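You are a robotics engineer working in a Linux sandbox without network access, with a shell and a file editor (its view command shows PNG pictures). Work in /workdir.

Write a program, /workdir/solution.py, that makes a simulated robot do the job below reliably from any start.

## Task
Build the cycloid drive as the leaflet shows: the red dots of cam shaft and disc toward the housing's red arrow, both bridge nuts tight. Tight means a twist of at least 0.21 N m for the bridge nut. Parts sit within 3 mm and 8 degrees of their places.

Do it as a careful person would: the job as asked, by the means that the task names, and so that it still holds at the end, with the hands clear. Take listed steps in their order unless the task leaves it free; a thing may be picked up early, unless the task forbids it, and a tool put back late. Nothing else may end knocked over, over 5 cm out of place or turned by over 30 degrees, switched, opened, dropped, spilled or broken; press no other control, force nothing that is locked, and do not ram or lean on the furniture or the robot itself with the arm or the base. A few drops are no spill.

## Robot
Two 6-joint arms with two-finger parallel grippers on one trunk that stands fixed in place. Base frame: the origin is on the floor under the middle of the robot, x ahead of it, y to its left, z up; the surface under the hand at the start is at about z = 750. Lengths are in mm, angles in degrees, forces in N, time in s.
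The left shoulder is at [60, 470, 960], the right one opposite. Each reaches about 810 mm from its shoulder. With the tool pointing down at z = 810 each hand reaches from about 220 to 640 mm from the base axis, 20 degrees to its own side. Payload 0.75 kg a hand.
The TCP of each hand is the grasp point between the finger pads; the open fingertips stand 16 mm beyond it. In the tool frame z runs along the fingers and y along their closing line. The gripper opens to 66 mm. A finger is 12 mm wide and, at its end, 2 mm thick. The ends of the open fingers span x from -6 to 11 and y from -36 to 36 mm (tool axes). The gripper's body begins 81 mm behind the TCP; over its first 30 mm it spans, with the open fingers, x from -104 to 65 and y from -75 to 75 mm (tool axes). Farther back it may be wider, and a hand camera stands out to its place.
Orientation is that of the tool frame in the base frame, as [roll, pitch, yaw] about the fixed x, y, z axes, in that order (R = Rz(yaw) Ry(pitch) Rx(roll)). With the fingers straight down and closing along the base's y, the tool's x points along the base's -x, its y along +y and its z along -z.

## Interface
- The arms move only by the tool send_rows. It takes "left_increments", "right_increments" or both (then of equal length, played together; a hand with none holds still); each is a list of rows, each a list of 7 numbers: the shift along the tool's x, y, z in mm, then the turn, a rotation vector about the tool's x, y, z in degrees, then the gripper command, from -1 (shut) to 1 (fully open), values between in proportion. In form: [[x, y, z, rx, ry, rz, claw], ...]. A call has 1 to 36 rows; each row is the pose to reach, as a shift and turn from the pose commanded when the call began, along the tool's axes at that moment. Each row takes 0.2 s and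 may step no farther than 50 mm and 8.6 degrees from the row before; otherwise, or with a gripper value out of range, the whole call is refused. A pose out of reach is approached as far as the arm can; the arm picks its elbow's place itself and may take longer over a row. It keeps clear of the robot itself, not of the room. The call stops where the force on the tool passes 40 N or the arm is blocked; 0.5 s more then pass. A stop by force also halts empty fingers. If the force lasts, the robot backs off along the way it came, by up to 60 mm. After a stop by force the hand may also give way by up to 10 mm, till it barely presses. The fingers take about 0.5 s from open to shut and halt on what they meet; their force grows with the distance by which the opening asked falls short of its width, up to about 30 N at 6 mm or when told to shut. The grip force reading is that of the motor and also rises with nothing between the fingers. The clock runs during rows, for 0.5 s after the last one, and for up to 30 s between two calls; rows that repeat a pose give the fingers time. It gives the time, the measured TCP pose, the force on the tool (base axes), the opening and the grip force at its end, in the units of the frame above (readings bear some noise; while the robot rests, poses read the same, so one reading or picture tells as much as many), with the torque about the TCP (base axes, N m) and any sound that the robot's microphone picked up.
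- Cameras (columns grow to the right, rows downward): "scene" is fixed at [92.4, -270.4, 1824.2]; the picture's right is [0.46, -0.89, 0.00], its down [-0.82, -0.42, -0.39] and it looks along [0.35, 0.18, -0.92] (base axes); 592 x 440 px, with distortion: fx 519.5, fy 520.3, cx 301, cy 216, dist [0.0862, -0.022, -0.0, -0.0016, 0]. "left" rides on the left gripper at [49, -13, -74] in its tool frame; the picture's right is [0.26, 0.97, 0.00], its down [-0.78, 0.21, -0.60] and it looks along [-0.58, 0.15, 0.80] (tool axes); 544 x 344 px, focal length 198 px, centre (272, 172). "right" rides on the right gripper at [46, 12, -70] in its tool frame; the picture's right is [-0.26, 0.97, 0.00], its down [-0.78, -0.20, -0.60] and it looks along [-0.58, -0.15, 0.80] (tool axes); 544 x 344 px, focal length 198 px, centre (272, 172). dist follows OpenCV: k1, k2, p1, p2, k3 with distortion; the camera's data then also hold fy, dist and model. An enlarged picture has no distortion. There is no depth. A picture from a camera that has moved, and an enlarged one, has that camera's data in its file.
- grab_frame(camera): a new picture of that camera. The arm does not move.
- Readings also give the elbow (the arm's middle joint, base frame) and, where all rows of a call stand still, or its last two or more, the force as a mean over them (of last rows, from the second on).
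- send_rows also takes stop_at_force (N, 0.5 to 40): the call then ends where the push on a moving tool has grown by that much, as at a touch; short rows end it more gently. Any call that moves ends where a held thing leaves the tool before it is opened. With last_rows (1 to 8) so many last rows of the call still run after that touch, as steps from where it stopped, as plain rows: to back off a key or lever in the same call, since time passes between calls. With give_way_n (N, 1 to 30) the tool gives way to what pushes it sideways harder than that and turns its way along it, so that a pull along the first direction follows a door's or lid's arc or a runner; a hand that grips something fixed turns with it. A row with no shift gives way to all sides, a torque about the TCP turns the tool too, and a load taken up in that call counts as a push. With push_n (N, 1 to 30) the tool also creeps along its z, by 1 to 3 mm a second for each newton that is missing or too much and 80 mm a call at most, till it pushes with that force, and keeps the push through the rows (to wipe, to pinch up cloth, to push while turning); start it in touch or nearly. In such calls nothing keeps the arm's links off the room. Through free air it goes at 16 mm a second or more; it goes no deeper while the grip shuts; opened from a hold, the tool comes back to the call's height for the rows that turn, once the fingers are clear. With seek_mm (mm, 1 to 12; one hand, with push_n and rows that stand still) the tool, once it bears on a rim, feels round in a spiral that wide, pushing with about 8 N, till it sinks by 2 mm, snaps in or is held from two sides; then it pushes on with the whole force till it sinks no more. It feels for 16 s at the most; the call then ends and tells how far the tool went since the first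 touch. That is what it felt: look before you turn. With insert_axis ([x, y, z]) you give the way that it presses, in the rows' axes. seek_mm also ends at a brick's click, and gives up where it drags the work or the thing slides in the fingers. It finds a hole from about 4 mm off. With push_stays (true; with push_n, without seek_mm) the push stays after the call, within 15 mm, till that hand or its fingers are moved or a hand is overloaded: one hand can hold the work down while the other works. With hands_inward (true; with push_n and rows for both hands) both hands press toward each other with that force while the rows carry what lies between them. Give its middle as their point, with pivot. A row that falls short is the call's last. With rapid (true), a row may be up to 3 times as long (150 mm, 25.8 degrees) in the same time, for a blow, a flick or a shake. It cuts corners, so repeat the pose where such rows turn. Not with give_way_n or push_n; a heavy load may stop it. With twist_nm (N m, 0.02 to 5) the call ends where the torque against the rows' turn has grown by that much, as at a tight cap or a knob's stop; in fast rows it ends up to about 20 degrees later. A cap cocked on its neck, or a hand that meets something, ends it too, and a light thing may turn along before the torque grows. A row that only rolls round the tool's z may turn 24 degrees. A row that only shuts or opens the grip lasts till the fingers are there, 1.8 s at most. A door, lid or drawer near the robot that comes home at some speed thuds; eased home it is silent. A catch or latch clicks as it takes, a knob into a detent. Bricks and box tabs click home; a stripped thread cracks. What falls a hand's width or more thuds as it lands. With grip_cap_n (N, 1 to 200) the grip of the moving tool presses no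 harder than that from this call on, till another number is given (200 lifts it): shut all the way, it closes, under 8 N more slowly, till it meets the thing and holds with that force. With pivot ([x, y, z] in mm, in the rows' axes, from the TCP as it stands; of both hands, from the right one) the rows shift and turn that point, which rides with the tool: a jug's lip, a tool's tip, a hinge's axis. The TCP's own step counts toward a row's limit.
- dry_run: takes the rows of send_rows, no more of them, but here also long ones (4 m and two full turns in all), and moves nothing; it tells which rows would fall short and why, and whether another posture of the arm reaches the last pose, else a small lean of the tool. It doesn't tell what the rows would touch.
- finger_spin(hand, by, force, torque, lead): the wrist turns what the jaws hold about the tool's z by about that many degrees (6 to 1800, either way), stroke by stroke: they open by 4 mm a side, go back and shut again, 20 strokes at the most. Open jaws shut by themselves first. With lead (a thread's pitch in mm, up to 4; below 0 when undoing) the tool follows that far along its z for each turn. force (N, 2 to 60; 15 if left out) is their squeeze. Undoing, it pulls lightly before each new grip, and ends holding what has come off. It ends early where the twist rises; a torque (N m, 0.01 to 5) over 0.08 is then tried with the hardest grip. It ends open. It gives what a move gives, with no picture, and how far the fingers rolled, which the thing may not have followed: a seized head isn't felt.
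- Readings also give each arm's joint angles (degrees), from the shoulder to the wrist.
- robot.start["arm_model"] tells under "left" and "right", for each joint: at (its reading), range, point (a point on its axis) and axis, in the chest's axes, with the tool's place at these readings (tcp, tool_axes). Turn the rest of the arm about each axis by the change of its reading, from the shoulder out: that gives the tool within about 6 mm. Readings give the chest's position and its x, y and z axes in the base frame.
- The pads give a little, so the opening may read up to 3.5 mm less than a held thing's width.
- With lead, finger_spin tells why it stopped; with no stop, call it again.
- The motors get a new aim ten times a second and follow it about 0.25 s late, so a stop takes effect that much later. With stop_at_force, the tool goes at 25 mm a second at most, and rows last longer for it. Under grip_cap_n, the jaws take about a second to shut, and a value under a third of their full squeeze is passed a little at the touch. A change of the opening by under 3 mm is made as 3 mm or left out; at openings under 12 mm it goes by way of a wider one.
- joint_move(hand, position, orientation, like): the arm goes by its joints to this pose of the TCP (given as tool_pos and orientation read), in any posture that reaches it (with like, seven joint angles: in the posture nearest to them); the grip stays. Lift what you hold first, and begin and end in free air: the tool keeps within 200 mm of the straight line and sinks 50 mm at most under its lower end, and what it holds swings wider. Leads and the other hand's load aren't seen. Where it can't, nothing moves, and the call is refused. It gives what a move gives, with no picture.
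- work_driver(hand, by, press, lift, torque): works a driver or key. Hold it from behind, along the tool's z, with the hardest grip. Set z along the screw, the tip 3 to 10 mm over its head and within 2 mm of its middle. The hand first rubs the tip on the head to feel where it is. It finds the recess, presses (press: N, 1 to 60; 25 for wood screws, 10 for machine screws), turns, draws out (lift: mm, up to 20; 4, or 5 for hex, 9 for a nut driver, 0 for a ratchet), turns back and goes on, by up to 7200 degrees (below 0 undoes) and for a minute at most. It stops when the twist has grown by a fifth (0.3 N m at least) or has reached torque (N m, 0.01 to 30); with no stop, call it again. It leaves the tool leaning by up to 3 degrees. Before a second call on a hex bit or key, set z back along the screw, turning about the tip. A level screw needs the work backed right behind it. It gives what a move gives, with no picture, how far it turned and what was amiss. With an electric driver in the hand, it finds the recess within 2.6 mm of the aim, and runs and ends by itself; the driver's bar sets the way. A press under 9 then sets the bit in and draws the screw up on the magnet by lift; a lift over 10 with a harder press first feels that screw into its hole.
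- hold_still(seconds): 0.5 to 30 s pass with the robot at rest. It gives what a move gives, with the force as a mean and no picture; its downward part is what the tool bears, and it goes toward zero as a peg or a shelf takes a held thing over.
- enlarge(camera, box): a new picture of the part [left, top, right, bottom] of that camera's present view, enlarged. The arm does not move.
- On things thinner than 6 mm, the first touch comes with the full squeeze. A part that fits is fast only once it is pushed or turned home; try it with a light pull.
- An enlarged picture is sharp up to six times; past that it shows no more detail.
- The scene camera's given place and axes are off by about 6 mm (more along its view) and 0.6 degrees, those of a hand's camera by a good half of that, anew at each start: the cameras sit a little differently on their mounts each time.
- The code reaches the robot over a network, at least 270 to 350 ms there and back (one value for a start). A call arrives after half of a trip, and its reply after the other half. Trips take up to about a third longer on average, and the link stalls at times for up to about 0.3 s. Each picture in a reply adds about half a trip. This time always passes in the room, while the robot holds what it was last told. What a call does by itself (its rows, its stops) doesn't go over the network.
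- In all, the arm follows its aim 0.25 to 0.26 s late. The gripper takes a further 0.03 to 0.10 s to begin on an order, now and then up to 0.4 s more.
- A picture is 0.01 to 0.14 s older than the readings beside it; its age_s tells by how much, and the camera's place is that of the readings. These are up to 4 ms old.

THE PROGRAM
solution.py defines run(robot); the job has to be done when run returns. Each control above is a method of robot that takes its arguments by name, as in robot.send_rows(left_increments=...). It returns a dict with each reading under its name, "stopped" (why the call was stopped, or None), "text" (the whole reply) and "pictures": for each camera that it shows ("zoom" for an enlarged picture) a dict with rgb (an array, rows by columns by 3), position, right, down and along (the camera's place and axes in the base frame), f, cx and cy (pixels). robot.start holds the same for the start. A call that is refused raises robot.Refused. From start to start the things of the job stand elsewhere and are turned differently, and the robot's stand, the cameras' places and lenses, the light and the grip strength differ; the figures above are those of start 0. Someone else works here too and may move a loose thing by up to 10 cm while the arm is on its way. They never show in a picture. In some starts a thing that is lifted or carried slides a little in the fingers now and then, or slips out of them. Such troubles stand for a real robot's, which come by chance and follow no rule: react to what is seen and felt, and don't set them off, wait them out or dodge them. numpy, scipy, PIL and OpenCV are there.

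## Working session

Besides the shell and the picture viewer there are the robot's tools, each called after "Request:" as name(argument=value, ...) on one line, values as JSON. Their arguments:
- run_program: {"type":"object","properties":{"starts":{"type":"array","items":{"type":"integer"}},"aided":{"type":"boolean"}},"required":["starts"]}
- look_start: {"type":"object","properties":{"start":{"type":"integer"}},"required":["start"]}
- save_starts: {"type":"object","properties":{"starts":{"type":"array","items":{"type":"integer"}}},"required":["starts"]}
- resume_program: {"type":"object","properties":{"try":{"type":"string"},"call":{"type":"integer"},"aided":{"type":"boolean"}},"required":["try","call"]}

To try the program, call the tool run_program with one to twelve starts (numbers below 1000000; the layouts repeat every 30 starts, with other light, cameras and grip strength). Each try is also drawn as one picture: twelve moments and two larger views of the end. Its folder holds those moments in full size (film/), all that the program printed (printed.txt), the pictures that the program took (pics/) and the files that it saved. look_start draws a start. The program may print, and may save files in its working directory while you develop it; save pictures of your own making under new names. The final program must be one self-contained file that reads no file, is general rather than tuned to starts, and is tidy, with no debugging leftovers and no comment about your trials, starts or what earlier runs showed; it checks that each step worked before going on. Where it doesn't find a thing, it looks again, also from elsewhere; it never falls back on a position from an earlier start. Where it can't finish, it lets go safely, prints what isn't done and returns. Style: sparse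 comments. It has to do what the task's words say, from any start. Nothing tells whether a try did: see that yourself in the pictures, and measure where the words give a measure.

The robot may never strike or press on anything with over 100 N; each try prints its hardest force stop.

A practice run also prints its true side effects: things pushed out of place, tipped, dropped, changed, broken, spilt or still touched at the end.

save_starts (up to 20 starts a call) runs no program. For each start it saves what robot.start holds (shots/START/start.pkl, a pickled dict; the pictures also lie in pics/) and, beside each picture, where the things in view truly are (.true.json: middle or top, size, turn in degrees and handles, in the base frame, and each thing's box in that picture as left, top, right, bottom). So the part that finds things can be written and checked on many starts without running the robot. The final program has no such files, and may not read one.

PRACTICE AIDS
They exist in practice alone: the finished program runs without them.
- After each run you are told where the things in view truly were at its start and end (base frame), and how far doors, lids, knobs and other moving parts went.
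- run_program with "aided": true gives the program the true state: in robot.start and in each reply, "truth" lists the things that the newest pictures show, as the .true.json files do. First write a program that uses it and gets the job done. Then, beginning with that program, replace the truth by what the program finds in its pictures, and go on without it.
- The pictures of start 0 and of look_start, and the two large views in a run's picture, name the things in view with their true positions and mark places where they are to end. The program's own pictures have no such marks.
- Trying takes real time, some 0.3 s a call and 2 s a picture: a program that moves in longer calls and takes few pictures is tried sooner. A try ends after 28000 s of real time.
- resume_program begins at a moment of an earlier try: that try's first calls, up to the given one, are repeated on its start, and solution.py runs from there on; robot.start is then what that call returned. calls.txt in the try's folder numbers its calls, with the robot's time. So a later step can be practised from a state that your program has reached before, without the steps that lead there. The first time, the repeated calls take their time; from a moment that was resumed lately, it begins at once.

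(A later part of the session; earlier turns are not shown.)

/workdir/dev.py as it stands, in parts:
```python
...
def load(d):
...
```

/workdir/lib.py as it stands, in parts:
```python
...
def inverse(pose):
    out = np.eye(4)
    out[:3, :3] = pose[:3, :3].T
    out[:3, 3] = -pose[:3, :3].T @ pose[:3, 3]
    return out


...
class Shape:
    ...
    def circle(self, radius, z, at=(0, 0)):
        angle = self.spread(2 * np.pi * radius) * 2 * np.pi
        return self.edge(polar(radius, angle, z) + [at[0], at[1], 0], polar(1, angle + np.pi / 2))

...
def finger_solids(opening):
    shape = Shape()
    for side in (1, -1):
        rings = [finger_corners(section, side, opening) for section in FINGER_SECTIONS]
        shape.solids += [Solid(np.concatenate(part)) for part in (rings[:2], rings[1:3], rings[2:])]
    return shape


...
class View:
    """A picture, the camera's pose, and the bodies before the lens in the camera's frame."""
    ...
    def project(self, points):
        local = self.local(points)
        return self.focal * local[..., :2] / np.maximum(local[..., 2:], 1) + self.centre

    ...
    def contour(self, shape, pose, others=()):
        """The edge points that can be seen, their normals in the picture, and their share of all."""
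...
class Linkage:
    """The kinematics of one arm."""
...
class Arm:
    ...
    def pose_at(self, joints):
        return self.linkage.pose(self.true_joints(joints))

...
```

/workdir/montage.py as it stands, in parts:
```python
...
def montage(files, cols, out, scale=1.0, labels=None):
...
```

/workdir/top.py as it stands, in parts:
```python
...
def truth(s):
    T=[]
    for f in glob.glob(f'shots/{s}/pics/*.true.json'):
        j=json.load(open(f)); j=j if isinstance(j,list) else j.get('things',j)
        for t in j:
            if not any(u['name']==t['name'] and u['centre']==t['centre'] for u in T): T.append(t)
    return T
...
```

```bash
cd /workdir && cat src/50_room.py t1.py build.py dev.py montage.py top.py metro.py
```

```text
# ---------------------------------------------------------------- room to move

class Terrain:
    """The height of everything on the table, to tell where a hand may go."""

    ORIGIN, SIZE = np.array([60.0, -720.0]), (760, 1440)
    OWN_FRAME = (180.0, 875.0)
    LEAFLET_LEAN, LEAFLET_HEIGHT = 0.45, 270.0

    def __init__(self, table, bodies, leaflet):
        self.heights = np.full(self.SIZE, table, np.float32)
        x = np.arange(self.SIZE[0]) + self.ORIGIN[0]
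        self.heights += np.clip((x - leaflet) / self.LEAFLET_LEAN, 0, self.LEAFLET_HEIGHT)[:, None]
        self.heights[x < self.OWN_FRAME[0]] = self.OWN_FRAME[1]
        for shape, pose in bodies:
            for solid in shape.solids:
                self.paint(solid, pose)
        self.widened = {0: self.heights}

    def paint(self, solid, pose):
        corners = carry(pose, solid.corners)[:, :2] - self.ORIGIN
        low = np.clip(np.floor(corners.min(0)), 0, self.SIZE).astype(int)
        high = np.clip(np.ceil(corners.max(0)) + 1, 0, self.SIZE).astype(int)
        x, y = np.ogrid[low[0]:high[0], low[1]:high[1]]
        planes = solid.planes @ inverse(pose)
        steep = np.where(np.abs(planes[:, 2]) < 1e-4, 1e-4, planes[:, 2])
        z = -((x[..., None] + self.ORIGIN[0]) * planes[:, 0] + (y[..., None] + self.ORIGIN[1]) * planes[:, 1]
              + planes[:, 3] - 0.3) / steep
        top, bottom = z[..., steep > 0].min(-1), z[..., steep < 0].max(-1)
        window = self.heights[low[0]:high[0], low[1]:high[1]]
        window[:] = np.where(top >= bottom, np.maximum(window, top - 0.3), window)

    def height(self, points, margin=0):
        """The greatest height within margin of each point."""
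        if margin not in self.widened:
            kernel = cv2.getStructuringElement(cv2.MORPH_ELLIPSE if margin < 8 else cv2.MORPH_RECT,
                                               (2 * margin + 1,) * 2)
            self.widened[margin] = cv2.dilate(self.heights, kernel)
        cells = np.clip(np.rint(points[..., :2] - self.ORIGIN).astype(int), 0, np.array(self.SIZE) - 1)
        return self.widened[margin][cells[..., 0], cells[..., 1]]

    def headroom(self, poses, points, margin):
        """For each pose, how far the lowest of these points stays above what is beneath it."""
        placed = np.swapaxes(poses[..., :3, :3] @ points.T, -1, -2) + poses[..., None, :3, 3]
        return (placed[..., 2] - self.height(placed, margin)).min(-1)


def hull_points(arm):
    points = [finger_points(max(arm.opening, 1.0))[::2], BODY_POINTS]
    if arm.load:
        corners = arm.load.kind.corners
        points.append(carry(arm.load.pose, corners[::len(corners) // 80 + 1]))
        points.append(carry(arm.load.pose, arm.load.shape.points[::4]))
    return np.concatenate(points)


def raised(arm, pose, rise):
    """The joints for the pose that much higher, drawn in where it would be out of reach."""
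    pose = shift(Z * rise) @ pose
    inward = unit((arm.linkage.shoulder - pose[:3, 3]) * [1, 1, 0])
    for pull in range(0, 100, 2):
        joints = arm.joints_for(shift(inward * pull) @ pose)
        if joints[2] >= LOWEST[2] and joints[1] <= HIGHEST[1] + DEG:
            break
    return np.clip(joints, LOWEST - 3 * DEG, HIGHEST + 3 * DEG)


def travel(arm, terrain, goal, pace=45.0):
    """Goes to the goal's joints, over whatever is in the way."""
    points = hull_points(arm)
    here, there = arm.tool, arm.pose_at(goal)
    ends = [(carry(pose, points)[:, 2].min(), pose) for pose in (here, there)]
    lowest = min(z for z, _ in ends)
    for level in lowest + np.array([0, 15, 30, 50, 75, 105, 140, 180, 230]):
        first, last = (raised(arm, pose, max(level - z, 0)) for z, pose in ends)
        poses = arm.pose_at(first + np.linspace(0, 1, 40)[:, None] * (last - first))
        if terrain.headroom(poses, points, 12).min() > 12:
            break
    stations = []
    if level > ends[0][0] + 1:
        stations += [raised(arm, here, (level - ends[0][0]) * k) for k in (0.25, 0.5, 1)]
    if level > ends[1][0] + 1:
        stations += [raised(arm, there, (level - ends[1][0]) * k) for k in (1, 0.5, 0.25)]
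    return arm.go(stations + [goal], pace)


def viewpoint(arm, terrain, point, distance, way):
    """Joints from which the camera sees the point from about that far, and about along way."""
    swing = heading(point - arm.linkage.shoulder)
    yaw, tilt, reach = (v.ravel() for v in np.meshgrid(
        swing + np.arange(-150, 151, 15) * DEG, np.arange(-30, 51, 10) * DEG, (1, 1.2, 1.5, 2)))
    lens = arm.mount[:3, 3]
    ray = unit(np.array([20, 0, TIP]) - lens)
    axes = pointing_down(yaw, tilt)
    poses = compose(axes, point - axes @ lens - (axes @ ray) * (distance * reach)[:, None])
    joints = arm.joints_for(poses)
    cost = (np.arccos(np.clip(axes @ ray @ unit(way), -1, 1)) / (10 * DEG) + 4 * (reach - 1)
            + np.abs(joints - arm.joints).max(1) / (90 * DEG) + np.abs(joints[:, 3]) / (60 * DEG))
    cost += 1e3 * (arm.leeway(joints) < 0) + 1e3 * (terrain.headroom(poses, hull_points(arm), 12) < 15)
    return joints[cost.argmin()] if cost.min() < 1e3 else None


def slanted(bearing, angle):
    """The way of a look toward bearing, by angle off straight down."""
    return polar(np.sin(angle), bearing, -np.cos(angle))


def box_around(point, reach, low=0.0, high=0.0):
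    return point + lattice((-reach, reach), (-reach, reach), (low, high))

import sys; sys.path.insert(0,'/workdir')
from dev import Rec
import pickle
def run(robot):
    robot=Rec(robot); tr={t['name']:t for t in robot.start['truth']}
    arms={s:Arm(robot,s) for s in ('left','right')}; D=[]; F=[]
    park=lambda a:a.joints_for(compose(pointing_down(np.array(0.),np.array(0.)),np.array([320,a.sign*480,985.])))
    for a in arms.values(): a.jump(park(a))
    Ht=tr['drive housing']; H=standing([*Ht['centre'][:2],750],(Ht['yaw']-90)*DEG)
    box=Shape(); box.solids.append(block((-400,-700,0),(400,700,65)))
    ter=Terrain(750,[(HOUSING.shape,H),(box,shift([400,0,750]))],505)
    def shot(a,tag,pts):
        v=a.picture(pts); D.append((a.side,tag,cv2.imencode('.png',v.rgb)[1],v.focal,v.centre,v.joints,a.opening))
    def look(a,tag,p,dist,way,reach):
        q=viewpoint(a,ter,p,dist,way)
        if q is None: print('none',a.side,tag,p); return
        if not travel(a,ter,q): print('stop',a.side,tag,a.reply['stopped']); a.jump(q)
        shot(a,tag,box_around(p,reach))
    for s in ('right','left'):
        a=arms[s]; c=H[:3,3]+[0,0,26]; sw=heading(c-a.linkage.shoulder)
        if s=='right':
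            for x,y in ((330,-140),(330,-10),(450,-140),(450,-10)): look(a,'find',np.array([x,y,776.]),290,slanted(0,10*DEG),110)
        for b,ang,d in ((0,20,200),(70,30,190),(140,25,190),(-140,25,190),(-70,40,190),(0,55,200),(50,50,230),(0,5,150)):
            look(a,'housing',c,d,slanted(sw+b*DEG,ang*DEG),62)
        look(a,'housing',c,230,slanted(sw,25*DEG),62)
        for op in (40,66):
            a.open_to(op,3); shot(a,'fingers',carry(a.tool,np.r_[finger_edges(op).points[::5]]))
        if s=='left': P=[(x,y) for x in (270,400,530) for y in (110,330)]
        else: P=[(x,y) for x in (330,490) for y in (-280,-470)]
        for b in (50,-50):
            for x,y in P:
                p=np.array([x,y,765.]); look(a,'survey',p,250,slanted(heading(p-a.linkage.shoulder)+b*DEG,25*DEG),75 if s=='left' else 95)
            P=P[::-1]
        rng=np.random.default_rng(int(c[0])); n=0
        while n<14:
            p=np.array([rng.uniform(240,450),a.sign*rng.uniform(-100,400),rng.uniform(850,880)])
            T=compose(pointing_down(np.array(heading(p-a.linkage.shoulder)+rng.uniform(-1,1)*(1.2 if n%2 else 2.6)),np.array(rng.uniform(-15,35)*DEG*(n%2))),p); q=a.joints_for(T)
            if a.leeway(q)<0 or ter.headroom(T,hull_points(a),12)<15: continue
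            n+=1; travel(a,ter,q+np.array([0,-3,-1,0,0,0])*DEG); a.go([q],12); rec=[(a.reply['time_s'],a.aim,a.joints)]
            for k in range(3): a.send([a.aim]*8); rec.append((a.reply['time_s'],a.aim,a.joints))
            F.append((s,rec))
        travel(a,ter,park(a))
    a=arms['right']
    for x in (200,240,280):
        for yaw in (0,90,170):
            T=compose(pointing_down(np.array(yaw*DEG),np.array(0.)),np.array([x,-250,900.])); rows=[]
            for z in np.arange(900,745,-10):
                T[2,3]=z; S=inverse(a.linkage.pose(a.aim))@T; rows.append([*S[:3,3],*(turn_of(S)/DEG),1])
            if Ht['centre'][0]%3==0: print(x,yaw,robot.dry_run(right_increments=np.array(rows).tolist())['text'][:400],file=open('dry.txt','a'))
    pickle.dump((D,F,{s:a.given_mount for s,a in arms.items()},robot.start['truth']),open('data.pkl','wb'))
import glob,sys
def build(extra='',out='solution.py',upto='99'):
    s=''.join(open(f).read() for f in sorted(glob.glob('/workdir/src/*.py')) if f.split('/')[-1][:2]<=upto)
    open('/workdir/lib.py','w').write(s)
    if out: open('/workdir/'+out,'w').write(s+extra)
if __name__=='__main__':
    build(open(sys.argv[1]).read() if len(sys.argv)>1 and sys.argv[1]!='-' else '', None if sys.argv[1:]==['-'] else 'solution.py')
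import time, os, pickle
import numpy as np
from scipy.spatial.transform import Rotation as Ro
class Rec:
    def __init__(s, robot):
        s._r=robot; s.start=robot.start; s.Refused=robot.Refused; s._f=open('log.pkl','wb'); s._n=0
        s._dump('start',{},robot.start)
    def _dump(s,name,kw,r):
        import cv2
        r2={k:v for k,v in r.items() if k!='pictures'}
        r2['pictures']={c:{**{k:v for k,v in p.items() if k!='rgb'},'png':cv2.imencode('.png',p['rgb'])[1]} for c,p in r.get('pictures',{}).items()}
        pickle.dump((name,kw,r2,time.time()),s._f); s._f.flush()
    def __getattr__(s,name):
        def f(**kw):
            s._n+=1
            r=getattr(s._r,name)(**kw); s._dump(name,kw,r); return r
        return f
def load(d):
    import cv2
    out=[]
    with open(os.path.join(d,'log.pkl'),'rb') as f:
        while True:
            try: e=pickle.load(f)
            except EOFError: break
            for p in e[2]['pictures'].values(): p['rgb']=cv2.imdecode(p.pop('png'),1)
            out.append(e)
    return out
import sys, numpy as np
from PIL import Image, ImageDraw
def montage(files, cols, out, scale=1.0, labels=None):
    ims=[Image.open(f).convert('RGB') if isinstance(f,str) else Image.fromarray(f) for f in files]
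    ims=[i.resize((int(i.width*scale),int(i.height*scale)),Image.LANCZOS) if scale!=1 else i for i in ims]
    w=max(i.width for i in ims);h=max(i.height for i in ims)
    rows=(len(ims)+cols-1)//cols
    M=Image.new('RGB',(w*cols,h*rows))
    d=ImageDraw.Draw(M)
    for k,i in enumerate(ims):
        M.paste(i,((k%cols)*w,(k//cols)*h))
        d.text(((k%cols)*w+3,(k//cols)*h+3),str(labels[k] if labels else k),fill=(255,255,0))
    M.save(out)
if __name__=='__main__':
    montage(sys.argv[4:],int(sys.argv[2]),sys.argv[1],float(sys.argv[3]),[f.split('/')[-1] for f in sys.argv[4:]])
import pickle,numpy as np,cv2,json,glob
from montage import montage
def truth(s):
    T=[]
    for f in glob.glob(f'shots/{s}/pics/*.true.json'):
        j=json.load(open(f)); j=j if isinstance(j,list) else j.get('things',j)
        for t in j:
            if not any(u['name']==t['name'] and u['centre']==t['centre'] for u in T): T.append(t)
    return T
if __name__=='__main__':
  ims=[]
  for s in range(30):
    st=pickle.load(open(f'shots/{s}/start.pkl','rb')); p=st['pictures']['scene']
    k=.42; xs=np.arange(900,100,-1/k); ys=np.arange(650,-650,-1/k); Yg,Xg=np.meshgrid(ys,xs); P=np.stack([Xg,Yg,np.full_like(Xg,750)],-1)-p['position']
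    C=np.stack([P@np.array(p[a]) for a in ('right','down','along')],-1); u=C[...,:2]/C[...,2:]; r2=(u**2).sum(-1,keepdims=True); d=p.get('dist',[0]*5); u=u*(1+d[0]*r2+d[1]*r2*r2)
    im=cv2.remap(p['rgb'],np.float32(u*p['f']+[p['cx'],p['cy']]),None,cv2.INTER_CUBIC); im=np.uint8(255*np.clip(im/np.percentile(im,98),0,1)**.8)
    px=lambda c:(int((650-c[1])*k),int((900-c[0])*k))
    for x in (500,600): cv2.line(im,px((x,650)),px((x,600)),(255,0,0),1)
    for y in (470,-470): cv2.circle(im,px((60,y)),int(595*k),(0,255,255),1)
    for t in truth(s):
        cv2.circle(im,px(t['centre']),2,(255,0,255),-1)
        if t['name']=='leaflet': print(s,t)
    ims.append(im)
  montage(ims[:15],3,'v/a.png'); montage(ims[15:],3,'v/b.png',1,list(range(15,30)))
from lib import *
import an3, pickle
from dev import load
from montage import montage
np.set_printoptions(precision=2,suppress=True,linewidth=170)
CAL=pickle.load(open('cal8.pkl','rb'))
def views(d,h):
    L=load(d); V,_,_=an3.getviews(L,h); y=CAL[d][(0 if h=='right' else 18):][:18]; out={}
    for v in V:
        R,t=an3.truecam(h,v,y); T=np.eye(4); T[:3,:3]=R; T[:3,3]=t
        w=View(v['p'],T); w.op=v['op']; nR,nt=an3.nominal(h); M=np.eye(4); M[:3,:3]=nR@Rotation.from_rotvec(y[6:9],degrees=True).as_matrix(); M[:3,3]=nt+y[9:12]; w.mount=M; w.raw=v
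        out[v['i']]=w
    return L,out
def draw(view,items,k=1.5,gam=.7):
    im=np.clip(255*(view.rgb/230.)**gam,0,255).astype(np.uint8); im=cv2.resize(im,None,fx=k,fy=k,interpolation=cv2.INTER_CUBIC)
    for sh,T in items:
        P,N,_=view.contour(sh,T)
        for u in view.project(P): cv2.circle(im,tuple(int(round(a*16)) for a in (u+.5)*k-.5),12,(0,255,0),-1,cv2.LINE_AA,4)
    return im
def pfit(make,x,vs,spans=(12,8,5,3,2,2),prior=None):
    """make(x)-> list over views of [(shape,pose,viewpose)]"""
    x=np.array(x,float); x0=x.copy()
    for span in spans:
        obs=[]
        for v,(sh,T,C) in zip(vs,make(x)):
            v.pose=C; eye=carry(inverse(T),v.eye); P,D=sh.outline(eye); W=carry(T,P)
            m=~sh.hides(P,eye,-.15)&v.shows(W); uv=v.project(W[m]); al=v.project(W[m]+.1*D[m]@T[:3,:3].T)-uv; n=unit(al[:,::-1]*[1,-1])
            off,cl=v.edges(uv,n,span); obs.append((m,uv+off[:,None]*n,n,cl))
        def res(x):
            r=[]
            for v,(sh,T,C),(m,e,n,cl) in zip(vs,make(x),obs):
                v.pose=C; P,D=sh.outline(carry(inverse(T),v.eye))
                if len(P)!=len(m): return None
                r.append(((v.project(carry(T,P[m]))-e)*n).sum(1))
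            return np.concatenate(r)
        r0=res(x); J=[]
        for i in range(len(x)):
            d=np.zeros(len(x)); d[i]=1e-3; r=res(x+d)
            if r is None: d=-d; r=res(x+d)
            J.append((r-r0)/d[i])
        J=np.array(J).T; cl=np.concatenate([o[3] for o in obs]); dx=np.zeros(len(x)); Pm=np.diag(1/np.asarray(prior,float)**2*.25) if prior is not None else np.eye(len(x))*1e-3
        for it in range(8):
            r=r0+J@dx; w=cl/(1+(r/max(span/4,.4))**2)
            dx=-np.linalg.solve(J.T@(J*w[:,None])+Pm,J.T@(w*r0)+Pm@(x-x0))
        x+=dx
    return x,np.median(abs(r[cl>.3]))
```

```bash
cd /workdir && ls runs runs/009_start0 runs/009_start0/* | head -80; ls v start0/pics; python3 -c "
import json
from top import truth
for t in truth(0): print(t)
"
```

```text
runs/009_start0/calls.txt
runs/009_start0/data.pkl
runs/009_start0/dry.txt
runs/009_start0/film.png
runs/009_start0/log.pkl
runs/009_start0/printed.txt
runs/009_start0/solution.py

runs:
002_start1
004_start0
005_start0
006_start0
006_start1
006_start2
007_start0
007_start1
007_start10
007_start11
007_start2
007_start3
007_start4
007_start5
007_start6
007_start7
007_start8
007_start9
008_start1
008_start22
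009_start0
009_start1
009_start10
009_start11
009_start2
009_start3
009_start4
009_start5
009_start6
009_start7
009_start8
009_start9

runs/009_start0:
calls.txt
data.pkl
dry.txt
film
film.png
log.pkl
pics
printed.txt
solution.py

runs/009_start0/film:
00_0s.png
01_29s.png
02_56s.png
03_79s.png
04_105s.png
05_134s.png
06_169s.png
07_212s.png
08_265s.png
09_333s.png
10_419s.png
11_504s.png

runs/009_start0/pics:
000_left.json
000_left.png
000_right.json
000_right.png
000_scene.json
000_scene.png
005_zoom.json
005_zoom.png
007_zoom.json
007_zoom.png
009_zoom.json
009_zoom.png
start0/pics:
000_left.json
000_left.png
000_right.json
000_right.png
000_scene.json
000_scene.png

v:
a.png
b.png
c.png
sc0.png
sc1.png
sc2.png
sc3.png
z0.png
z1.png
{'name': 'drive housing', 'centre': [417.0, -135.0, 786.0], 'size': [170.0, 132.0, 71.0], 'yaw': 105.0, 'tilt': 0, 'foot_top_z': [750.0, 821.0], 'box': [266, 222, 357, 292]}
{'name': 'ring pin', 'centre': [338.0, 223.0, 771.0], 'size': [12.0, 12.0, 26.0], 'yaw': 4.0, 'tilt': 0, 'foot_top_z': [758.0, 784.0], 'box': [145, 205, 154, 214]}
{'name': 'ring pin', 'centre': [370.0, 236.0, 771.0], 'size': [12.0, 12.0, 26.0], 'yaw': 165.0, 'tilt': 0, 'foot_top_z': [758.0, 784.0], 'box': [149, 190, 157, 200]}
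{'name': 'ring pin', 'centre': [317.0, 99.0, 756.0], 'size': [12.0, 12.0, 26.0], 'yaw': 90.0, 'tilt': 90, 'foot_top_z': [749.0, 763.0], 'box': [189, 239, 200, 251]}
{'name': 'ring pin', 'centre': [390.0, 181.0, 771.0], 'size': [12.0, 12.0, 26.0], 'yaw': 94.0, 'tilt': 0, 'foot_top_z': [758.0, 784.0], 'box': [176, 194, 184, 203]}
{'name': 'ring pin', 'centre': [551.0, 241.0, 771.0], 'size': [12.0, 12.0, 26.0], 'yaw': -51.0, 'tilt': 0, 'foot_top_z': [758.0, 784.0], 'box': [191, 127, 199, 136]}
{'name': 'ring pin', 'centre': [364.0, 193.0, 771.0], 'size': [12.0, 12.0, 26.0], 'yaw': 157.0, 'tilt': 0, 'foot_top_z': [758.0, 784.0], 'box': [164, 202, 172, 210]}
{'name': 'ring pin', 'centre': [533.0, 150.0, 771.0], 'size': [12.0, 12.0, 26.0], 'yaw': -48.0, 'tilt': 0, 'foot_top_z': [758.0, 784.0], 'box': [222, 149, 228, 159]}
{'name': 'ring pin', 'centre': [486.0, 133.0, 771.0], 'size': [12.0, 12.0, 26.0], 'yaw': -25.0, 'tilt': 0, 'foot_top_z': [758.0, 784.0], 'box': [218, 168, 224, 178]}
{'name': 'ring pin', 'centre': [485.0, 287.0, 756.0], 'size': [12.0, 12.0, 26.0], 'yaw': -41.0, 'tilt': 90, 'foot_top_z': [750.0, 762.0], 'box': [161, 142, 168, 151]}
{'name': 'cam shaft', 'centre': [582.0, 11.0, 778.0], 'size': [18.0, 18.0, 56.0], 'yaw': -148.0, 'tilt': 0, 'foot_top_z': [750.0, 806.0]}
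{'name': 'bronze bush', 'centre': [321.0, 23.0, 764.0], 'size': [30.0, 30.0, 19.0], 'yaw': 68.0, 'tilt': 21, 'foot_top_z': [747.0, 781.0], 'box': [218, 251, 233, 265]}
{'name': 'lobed disc', 'centre': [440.0, -310.0, 767.0], 'size': [78.0, 78.0, 20.0], 'yaw': 47.0, 'tilt': 11, 'foot_top_z': [747.0, 788.0], 'box': [372, 263, 413, 301]}
{'name': 'output flange', 'centre': [426.0, -539.0, 779.0], 'size': [72.0, 72.0, 43.0], 'yaw': 78.0, 'tilt': 0, 'foot_top_z': [758.0, 801.0], 'box': [479, 320, 518, 359]}
{'name': 'bridge plate', 'centre': [524.0, -442.0, 770.0], 'size': [160.0, 46.0, 10.0], 'yaw': -95.0, 'tilt': 0, 'foot_top_z': [765.0, 775.0], 'box': [427, 245, 508, 305]}
{'name': 'bridge nut', 'centre': [432.0, 121.0, 765.0], 'size': [31.0, 31.0, 15.0], 'yaw': 123.0, 'tilt': 0, 'foot_top_z': [758.0, 773.0], 'box': [206, 188, 220, 202]}
```

View /workdir/start0/pics/000_scene.png

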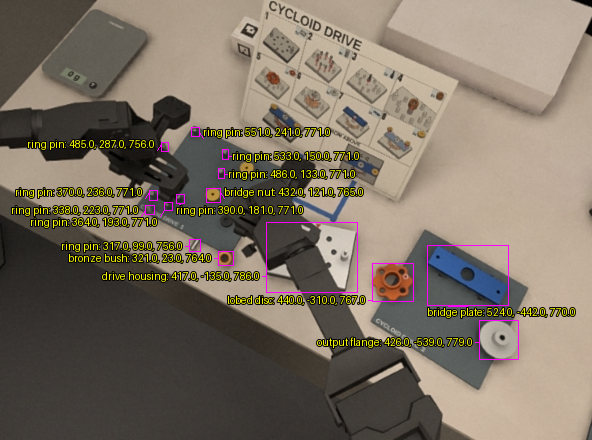

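```bash
cd /workdir && cat > d9.py <<'EOF'
from lib import *
import pickle
from montage import montage
np.set_printoptions(precision=2,suppress=True,linewidth=170)
class FakeArm(Arm):
    def __init__(s,side,mount):
        s.side=side; s.sign=1 if side=='left' else -1; s.linkage=Linkage((60,470*s.sign,960)); s.given_mount=mount; s.errors=np.zeros(18); s.load=None; s.opening=66
    def view(s,e):
        side,tag,png,f,c,q,op=e
        v=View(cv2.imdecode(png,1),f,c,s.pose_at(q)@s.mount,[(finger_solids(op),inverse(s.mount))],q); v.tag=tag; v.opening=op
        return v
def data(k):
    D,F,M,tr=pickle.load(open(f'runs/009_start{k}/data.pkl','rb'))
    return D,{s:FakeArm(s,M[s]) for s in M},tr
def draw(view,items,k=1.0,gam=.7,col=(0,255,0),im=None):
    if im is None:
        im=np.clip(255*(view.rgb/230.)**gam,0,255).astype(np.uint8); im=cv2.resize(im,None,fx=k,fy=k,interpolation=cv2.INTER_CUBIC)
    for sh,T in items:
        P,N,_=view.contour(sh,T)
        for u in view.project(P): cv2.circle(im,tuple(int(round(a*16)) for a in (u+.5)*k-.5),10,col,-1,cv2.LINE_AA,4)
    return im
if __name__=='__main__':
    import sys
    D,A,tr=data(int(sys.argv[1]))
    V=[A[e[0]].view(e) for e in D if e[0]==sys.argv[2] and e[1] in sys.argv[3]]
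    print([(v.rgb.shape,round(v.focal)) for v in V])
    montage([draw(v,[],544/v.rgb.shape[1]) for v in V],3,'v/a.png')
EOF
python3 d9.py 0 left survey; cp v/a.png v/b.png; python3 d9.py 0 right find,housing,fingers
```

```text
[((344, 544, 3), 436), ((344, 544, 3), 451), ((344, 544, 3), 540), ((344, 544, 3), 411), ((344, 544, 3), 480), ((344, 544, 3), 380), ((344, 544, 3), 391), ((344, 544, 3), 470), ((344, 544, 3), 460), ((344, 544, 3), 544), ((344, 544, 3), 483), ((344, 544, 3), 436)]
[((344, 544, 3), 281), ((344, 544, 3), 287), ((344, 544, 3), 293), ((344, 544, 3), 302), ((344, 544, 3), 347), ((344, 544, 3), 345), ((344, 544, 3), 496), ((344, 544, 3), 457), ((344, 544, 3), 354), ((344, 544, 3), 445), ((344, 544, 3), 694), ((344, 544, 3), 365), ((344, 544, 3), 408), ((344, 544, 3), 549), ((344, 544, 3), 394)]
```

View /workdir/v/b.png

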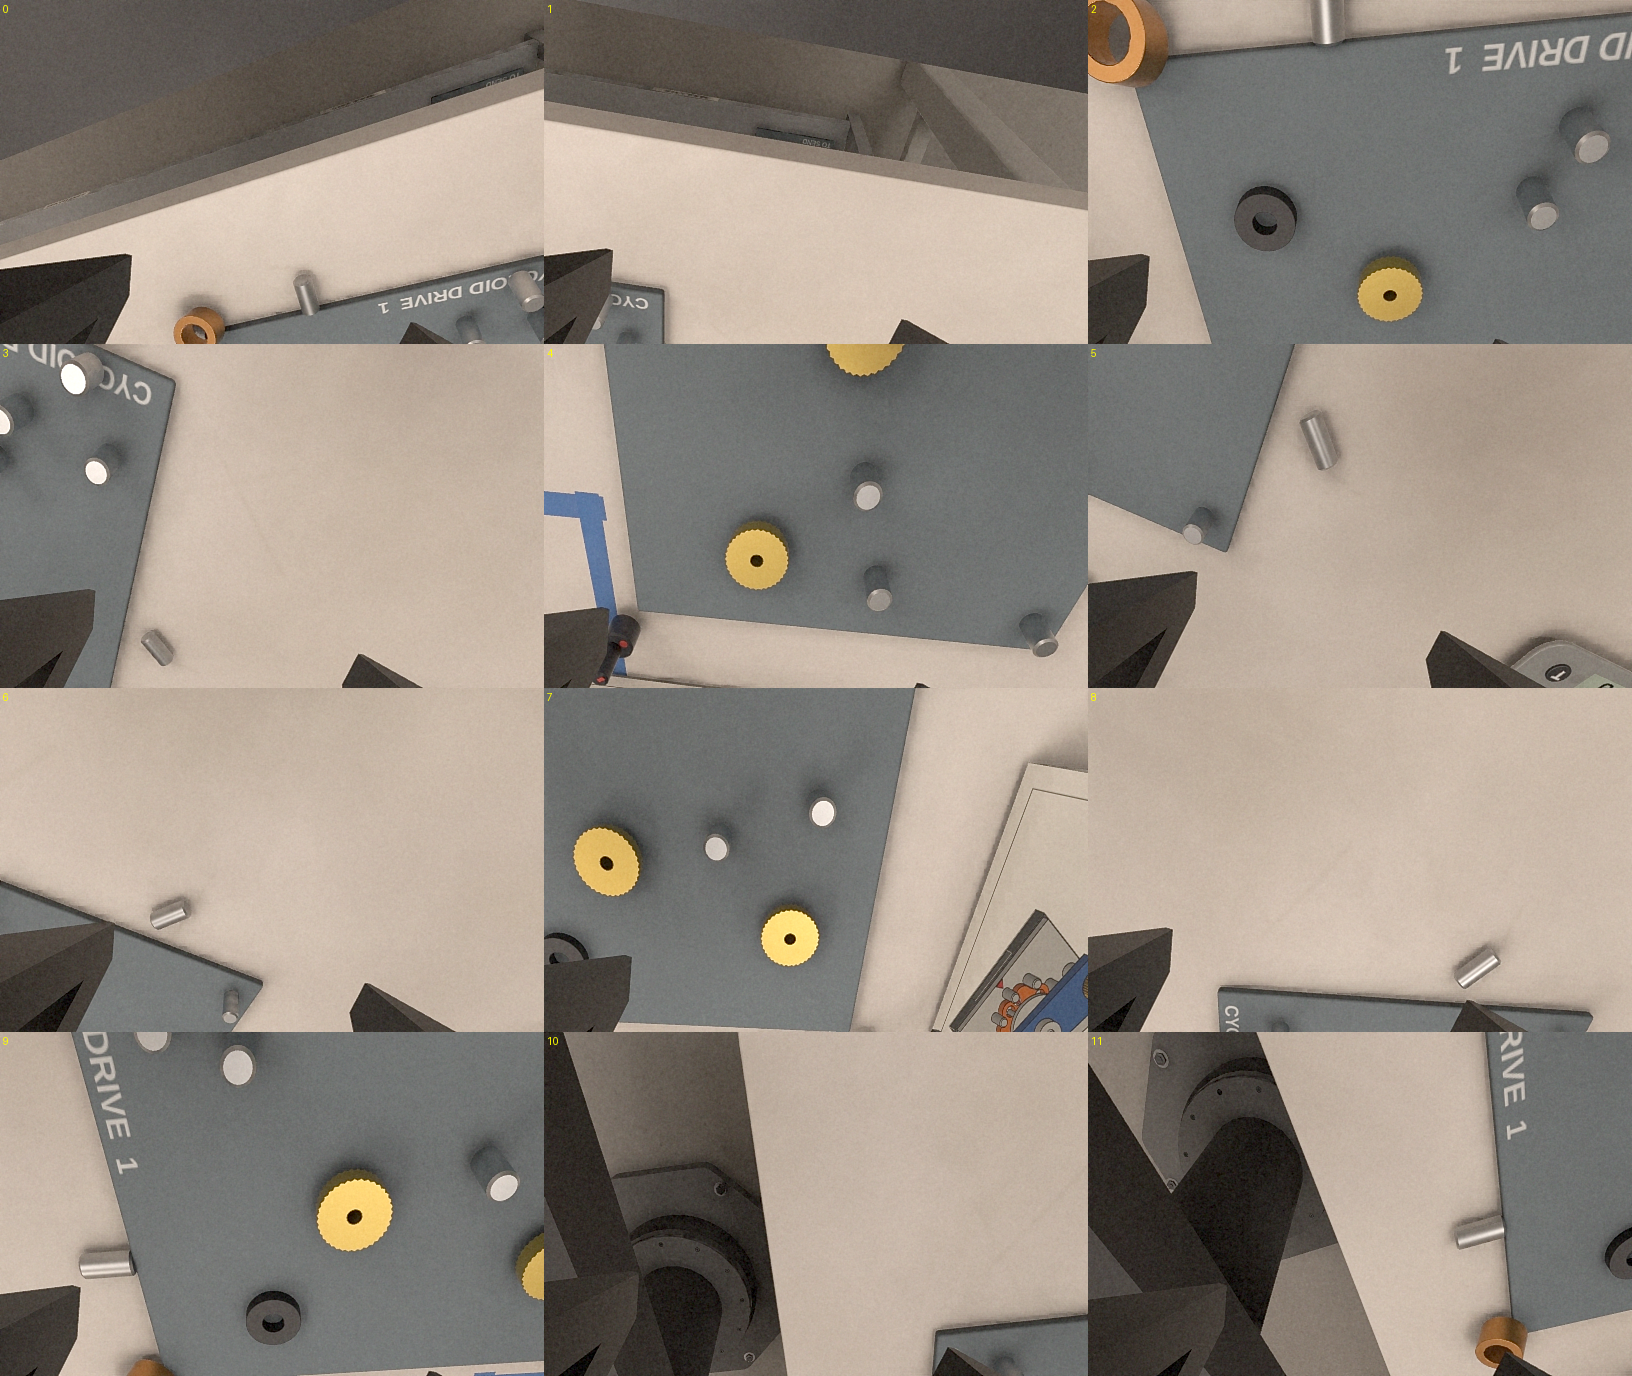

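View /workdir/v/a.png

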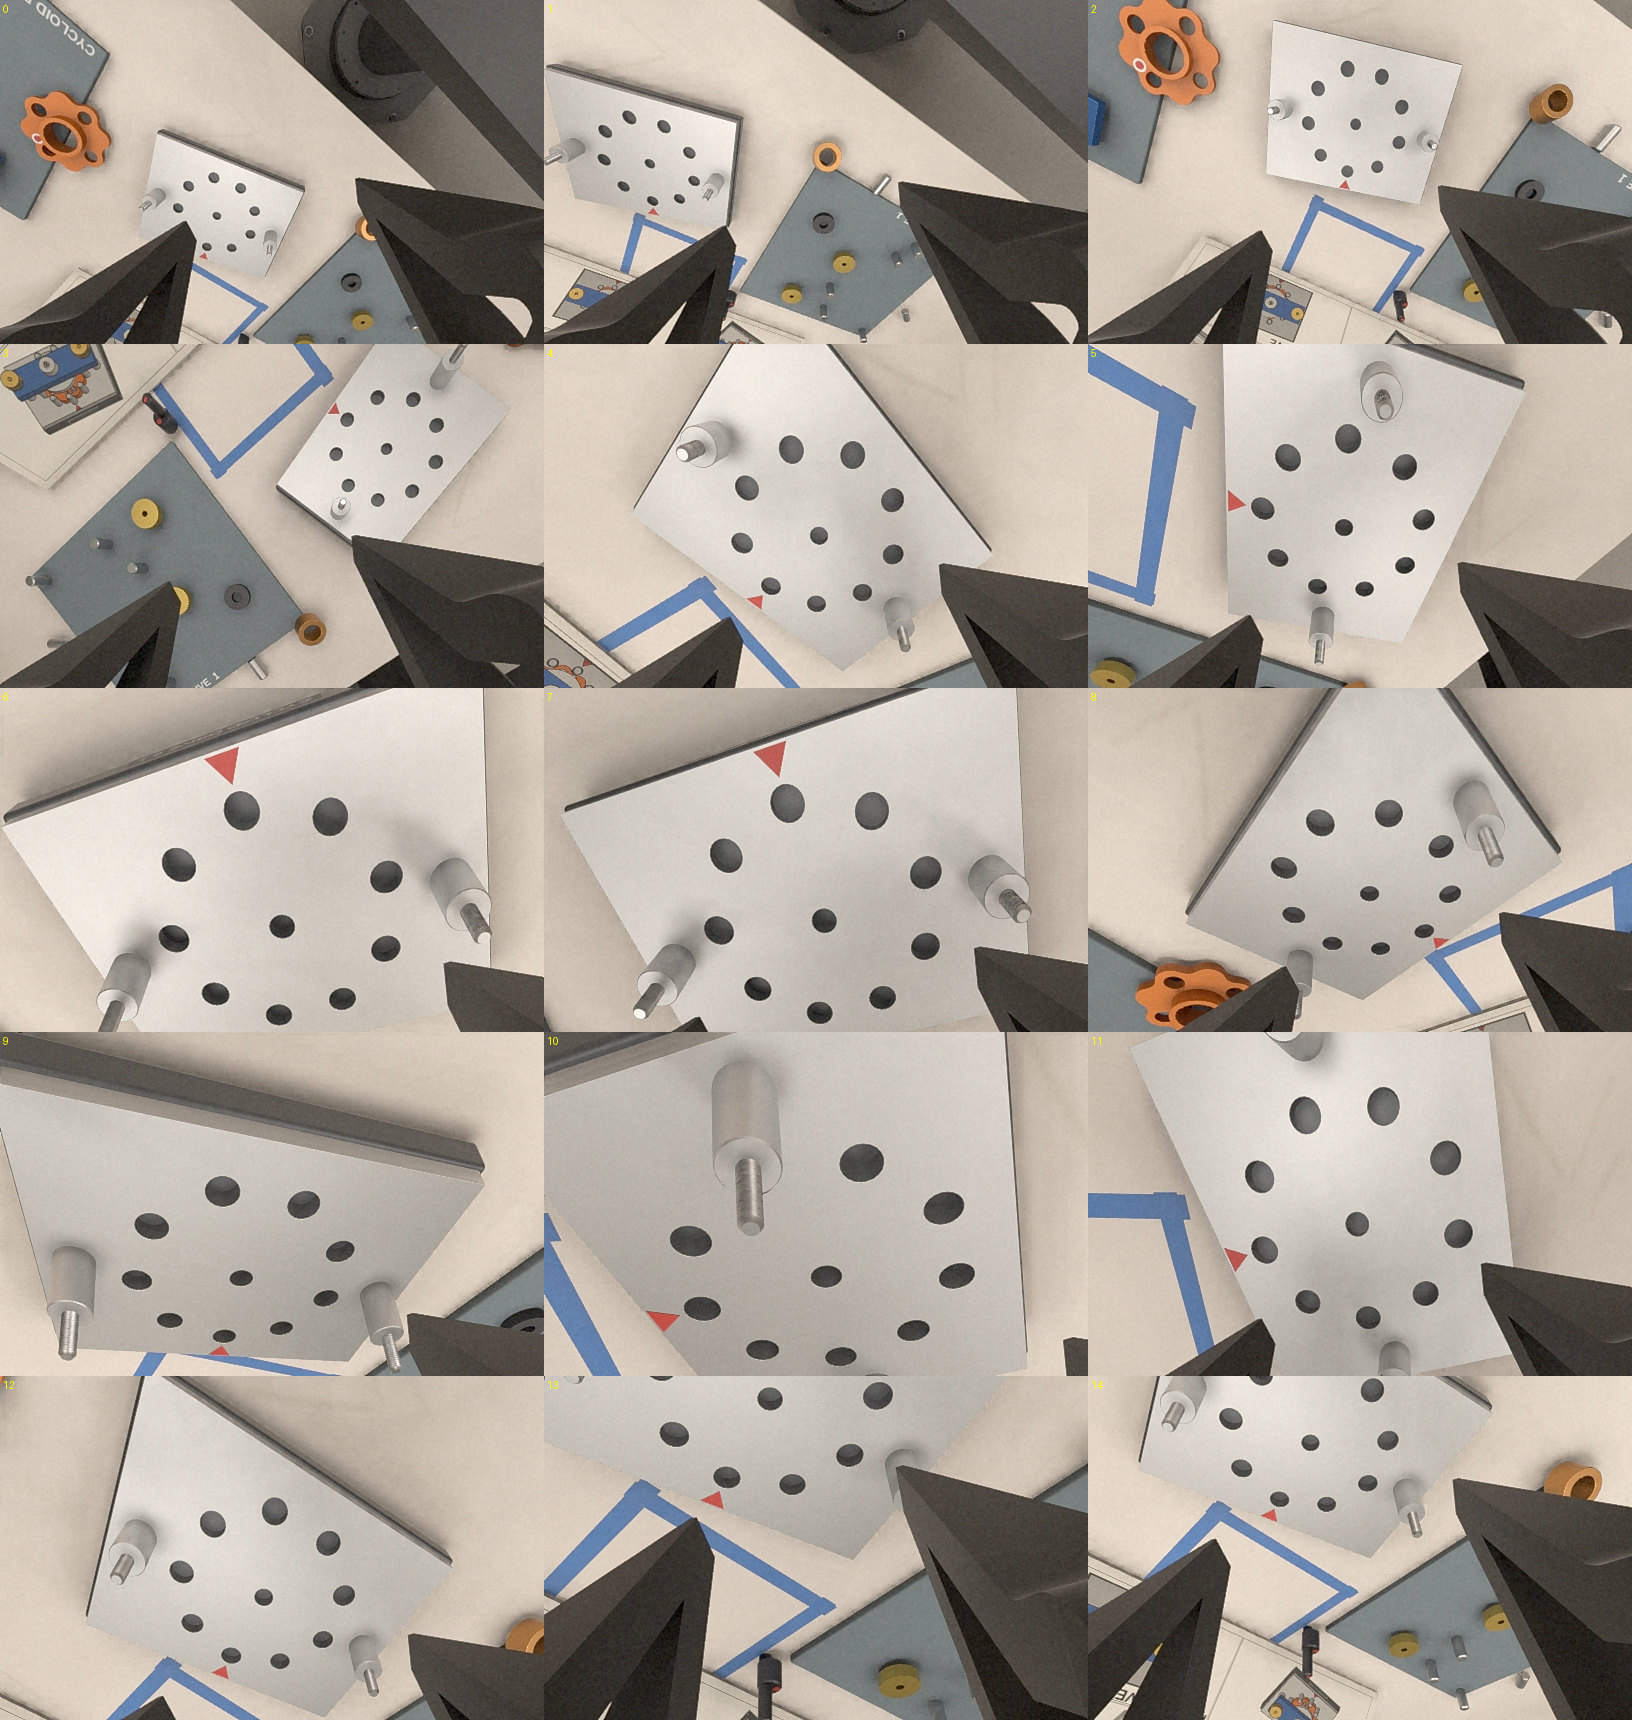

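```bash
cd /workdir && python3 -c "
import pickle,numpy as np
from montage import montage
ims=[]
for s in range(0,30,2):
    st=pickle.load(open(f'shots/{s}/start.pkl','rb')); p=st['pictures']['scene']; ims.append(p['rgb']); print(s,np.round(p['position']),np.round(p['along'],2),p['f'],p['rgb'].shape)
montage(ims,4,'v/a.png',.7)
"; ls runs/007_start0/pics | grep -v json | head -70 | tr '\n' ' '
```

```text
0 [  92. -270. 1824.] [ 0.35  0.18 -0.92] 519.5 (440, 592, 3)
2 [  96. -396. 1811.] [ 0.21  0.27 -0.94] 534.6 (440, 592, 3)
4 [ 141.  726. 1377.] [ 0.34 -0.7  -0.62] 587.4 (440, 592, 3)
6 [ 272.  697. 1420.] [ 0.18 -0.74 -0.64] 482.7 (440, 592, 3)
8 [ 149. -861. 1378.] [ 0.33  0.74 -0.59] 537.4 (440, 592, 3)
10 [ -97. -210. 2147.] [ 0.27  0.16 -0.95] 587.4 (440, 592, 3)
12 [ -10.  350. 1677.] [ 0.29 -0.37 -0.88] 459.7 (440, 592, 3)
14 [ -58.  398. 1609.] [ 0.37 -0.47 -0.8 ] 498.9 (440, 592, 3)
16 [ -67.  381. 1646.] [ 0.36 -0.4  -0.84] 456.2 (440, 592, 3)
18 [  19.  660. 1912.] [ 0.21 -0.54 -0.82] 587.4 (440, 592, 3)
20 [-180.  514. 1390.] [ 0.5  -0.63 -0.59] 539.8 (440, 592, 3)
22 [-179.  -26. 2115.] [ 0.37  0.02 -0.93] 587.4 (440, 592, 3)
24 [  54.    3. 1863.] [ 0.18 -0.05 -0.98] 445.7 (440, 592, 3)
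26 [-103. 1049. 1552.] [ 0.36 -0.72 -0.6 ] 587.4 (440, 592, 3)
28 [ 116.   46. 1855.] [ 0.13  0.02 -0.99] 456.8 (440, 592, 3)
000_left.png 000_right.png 000_scene.png 
```

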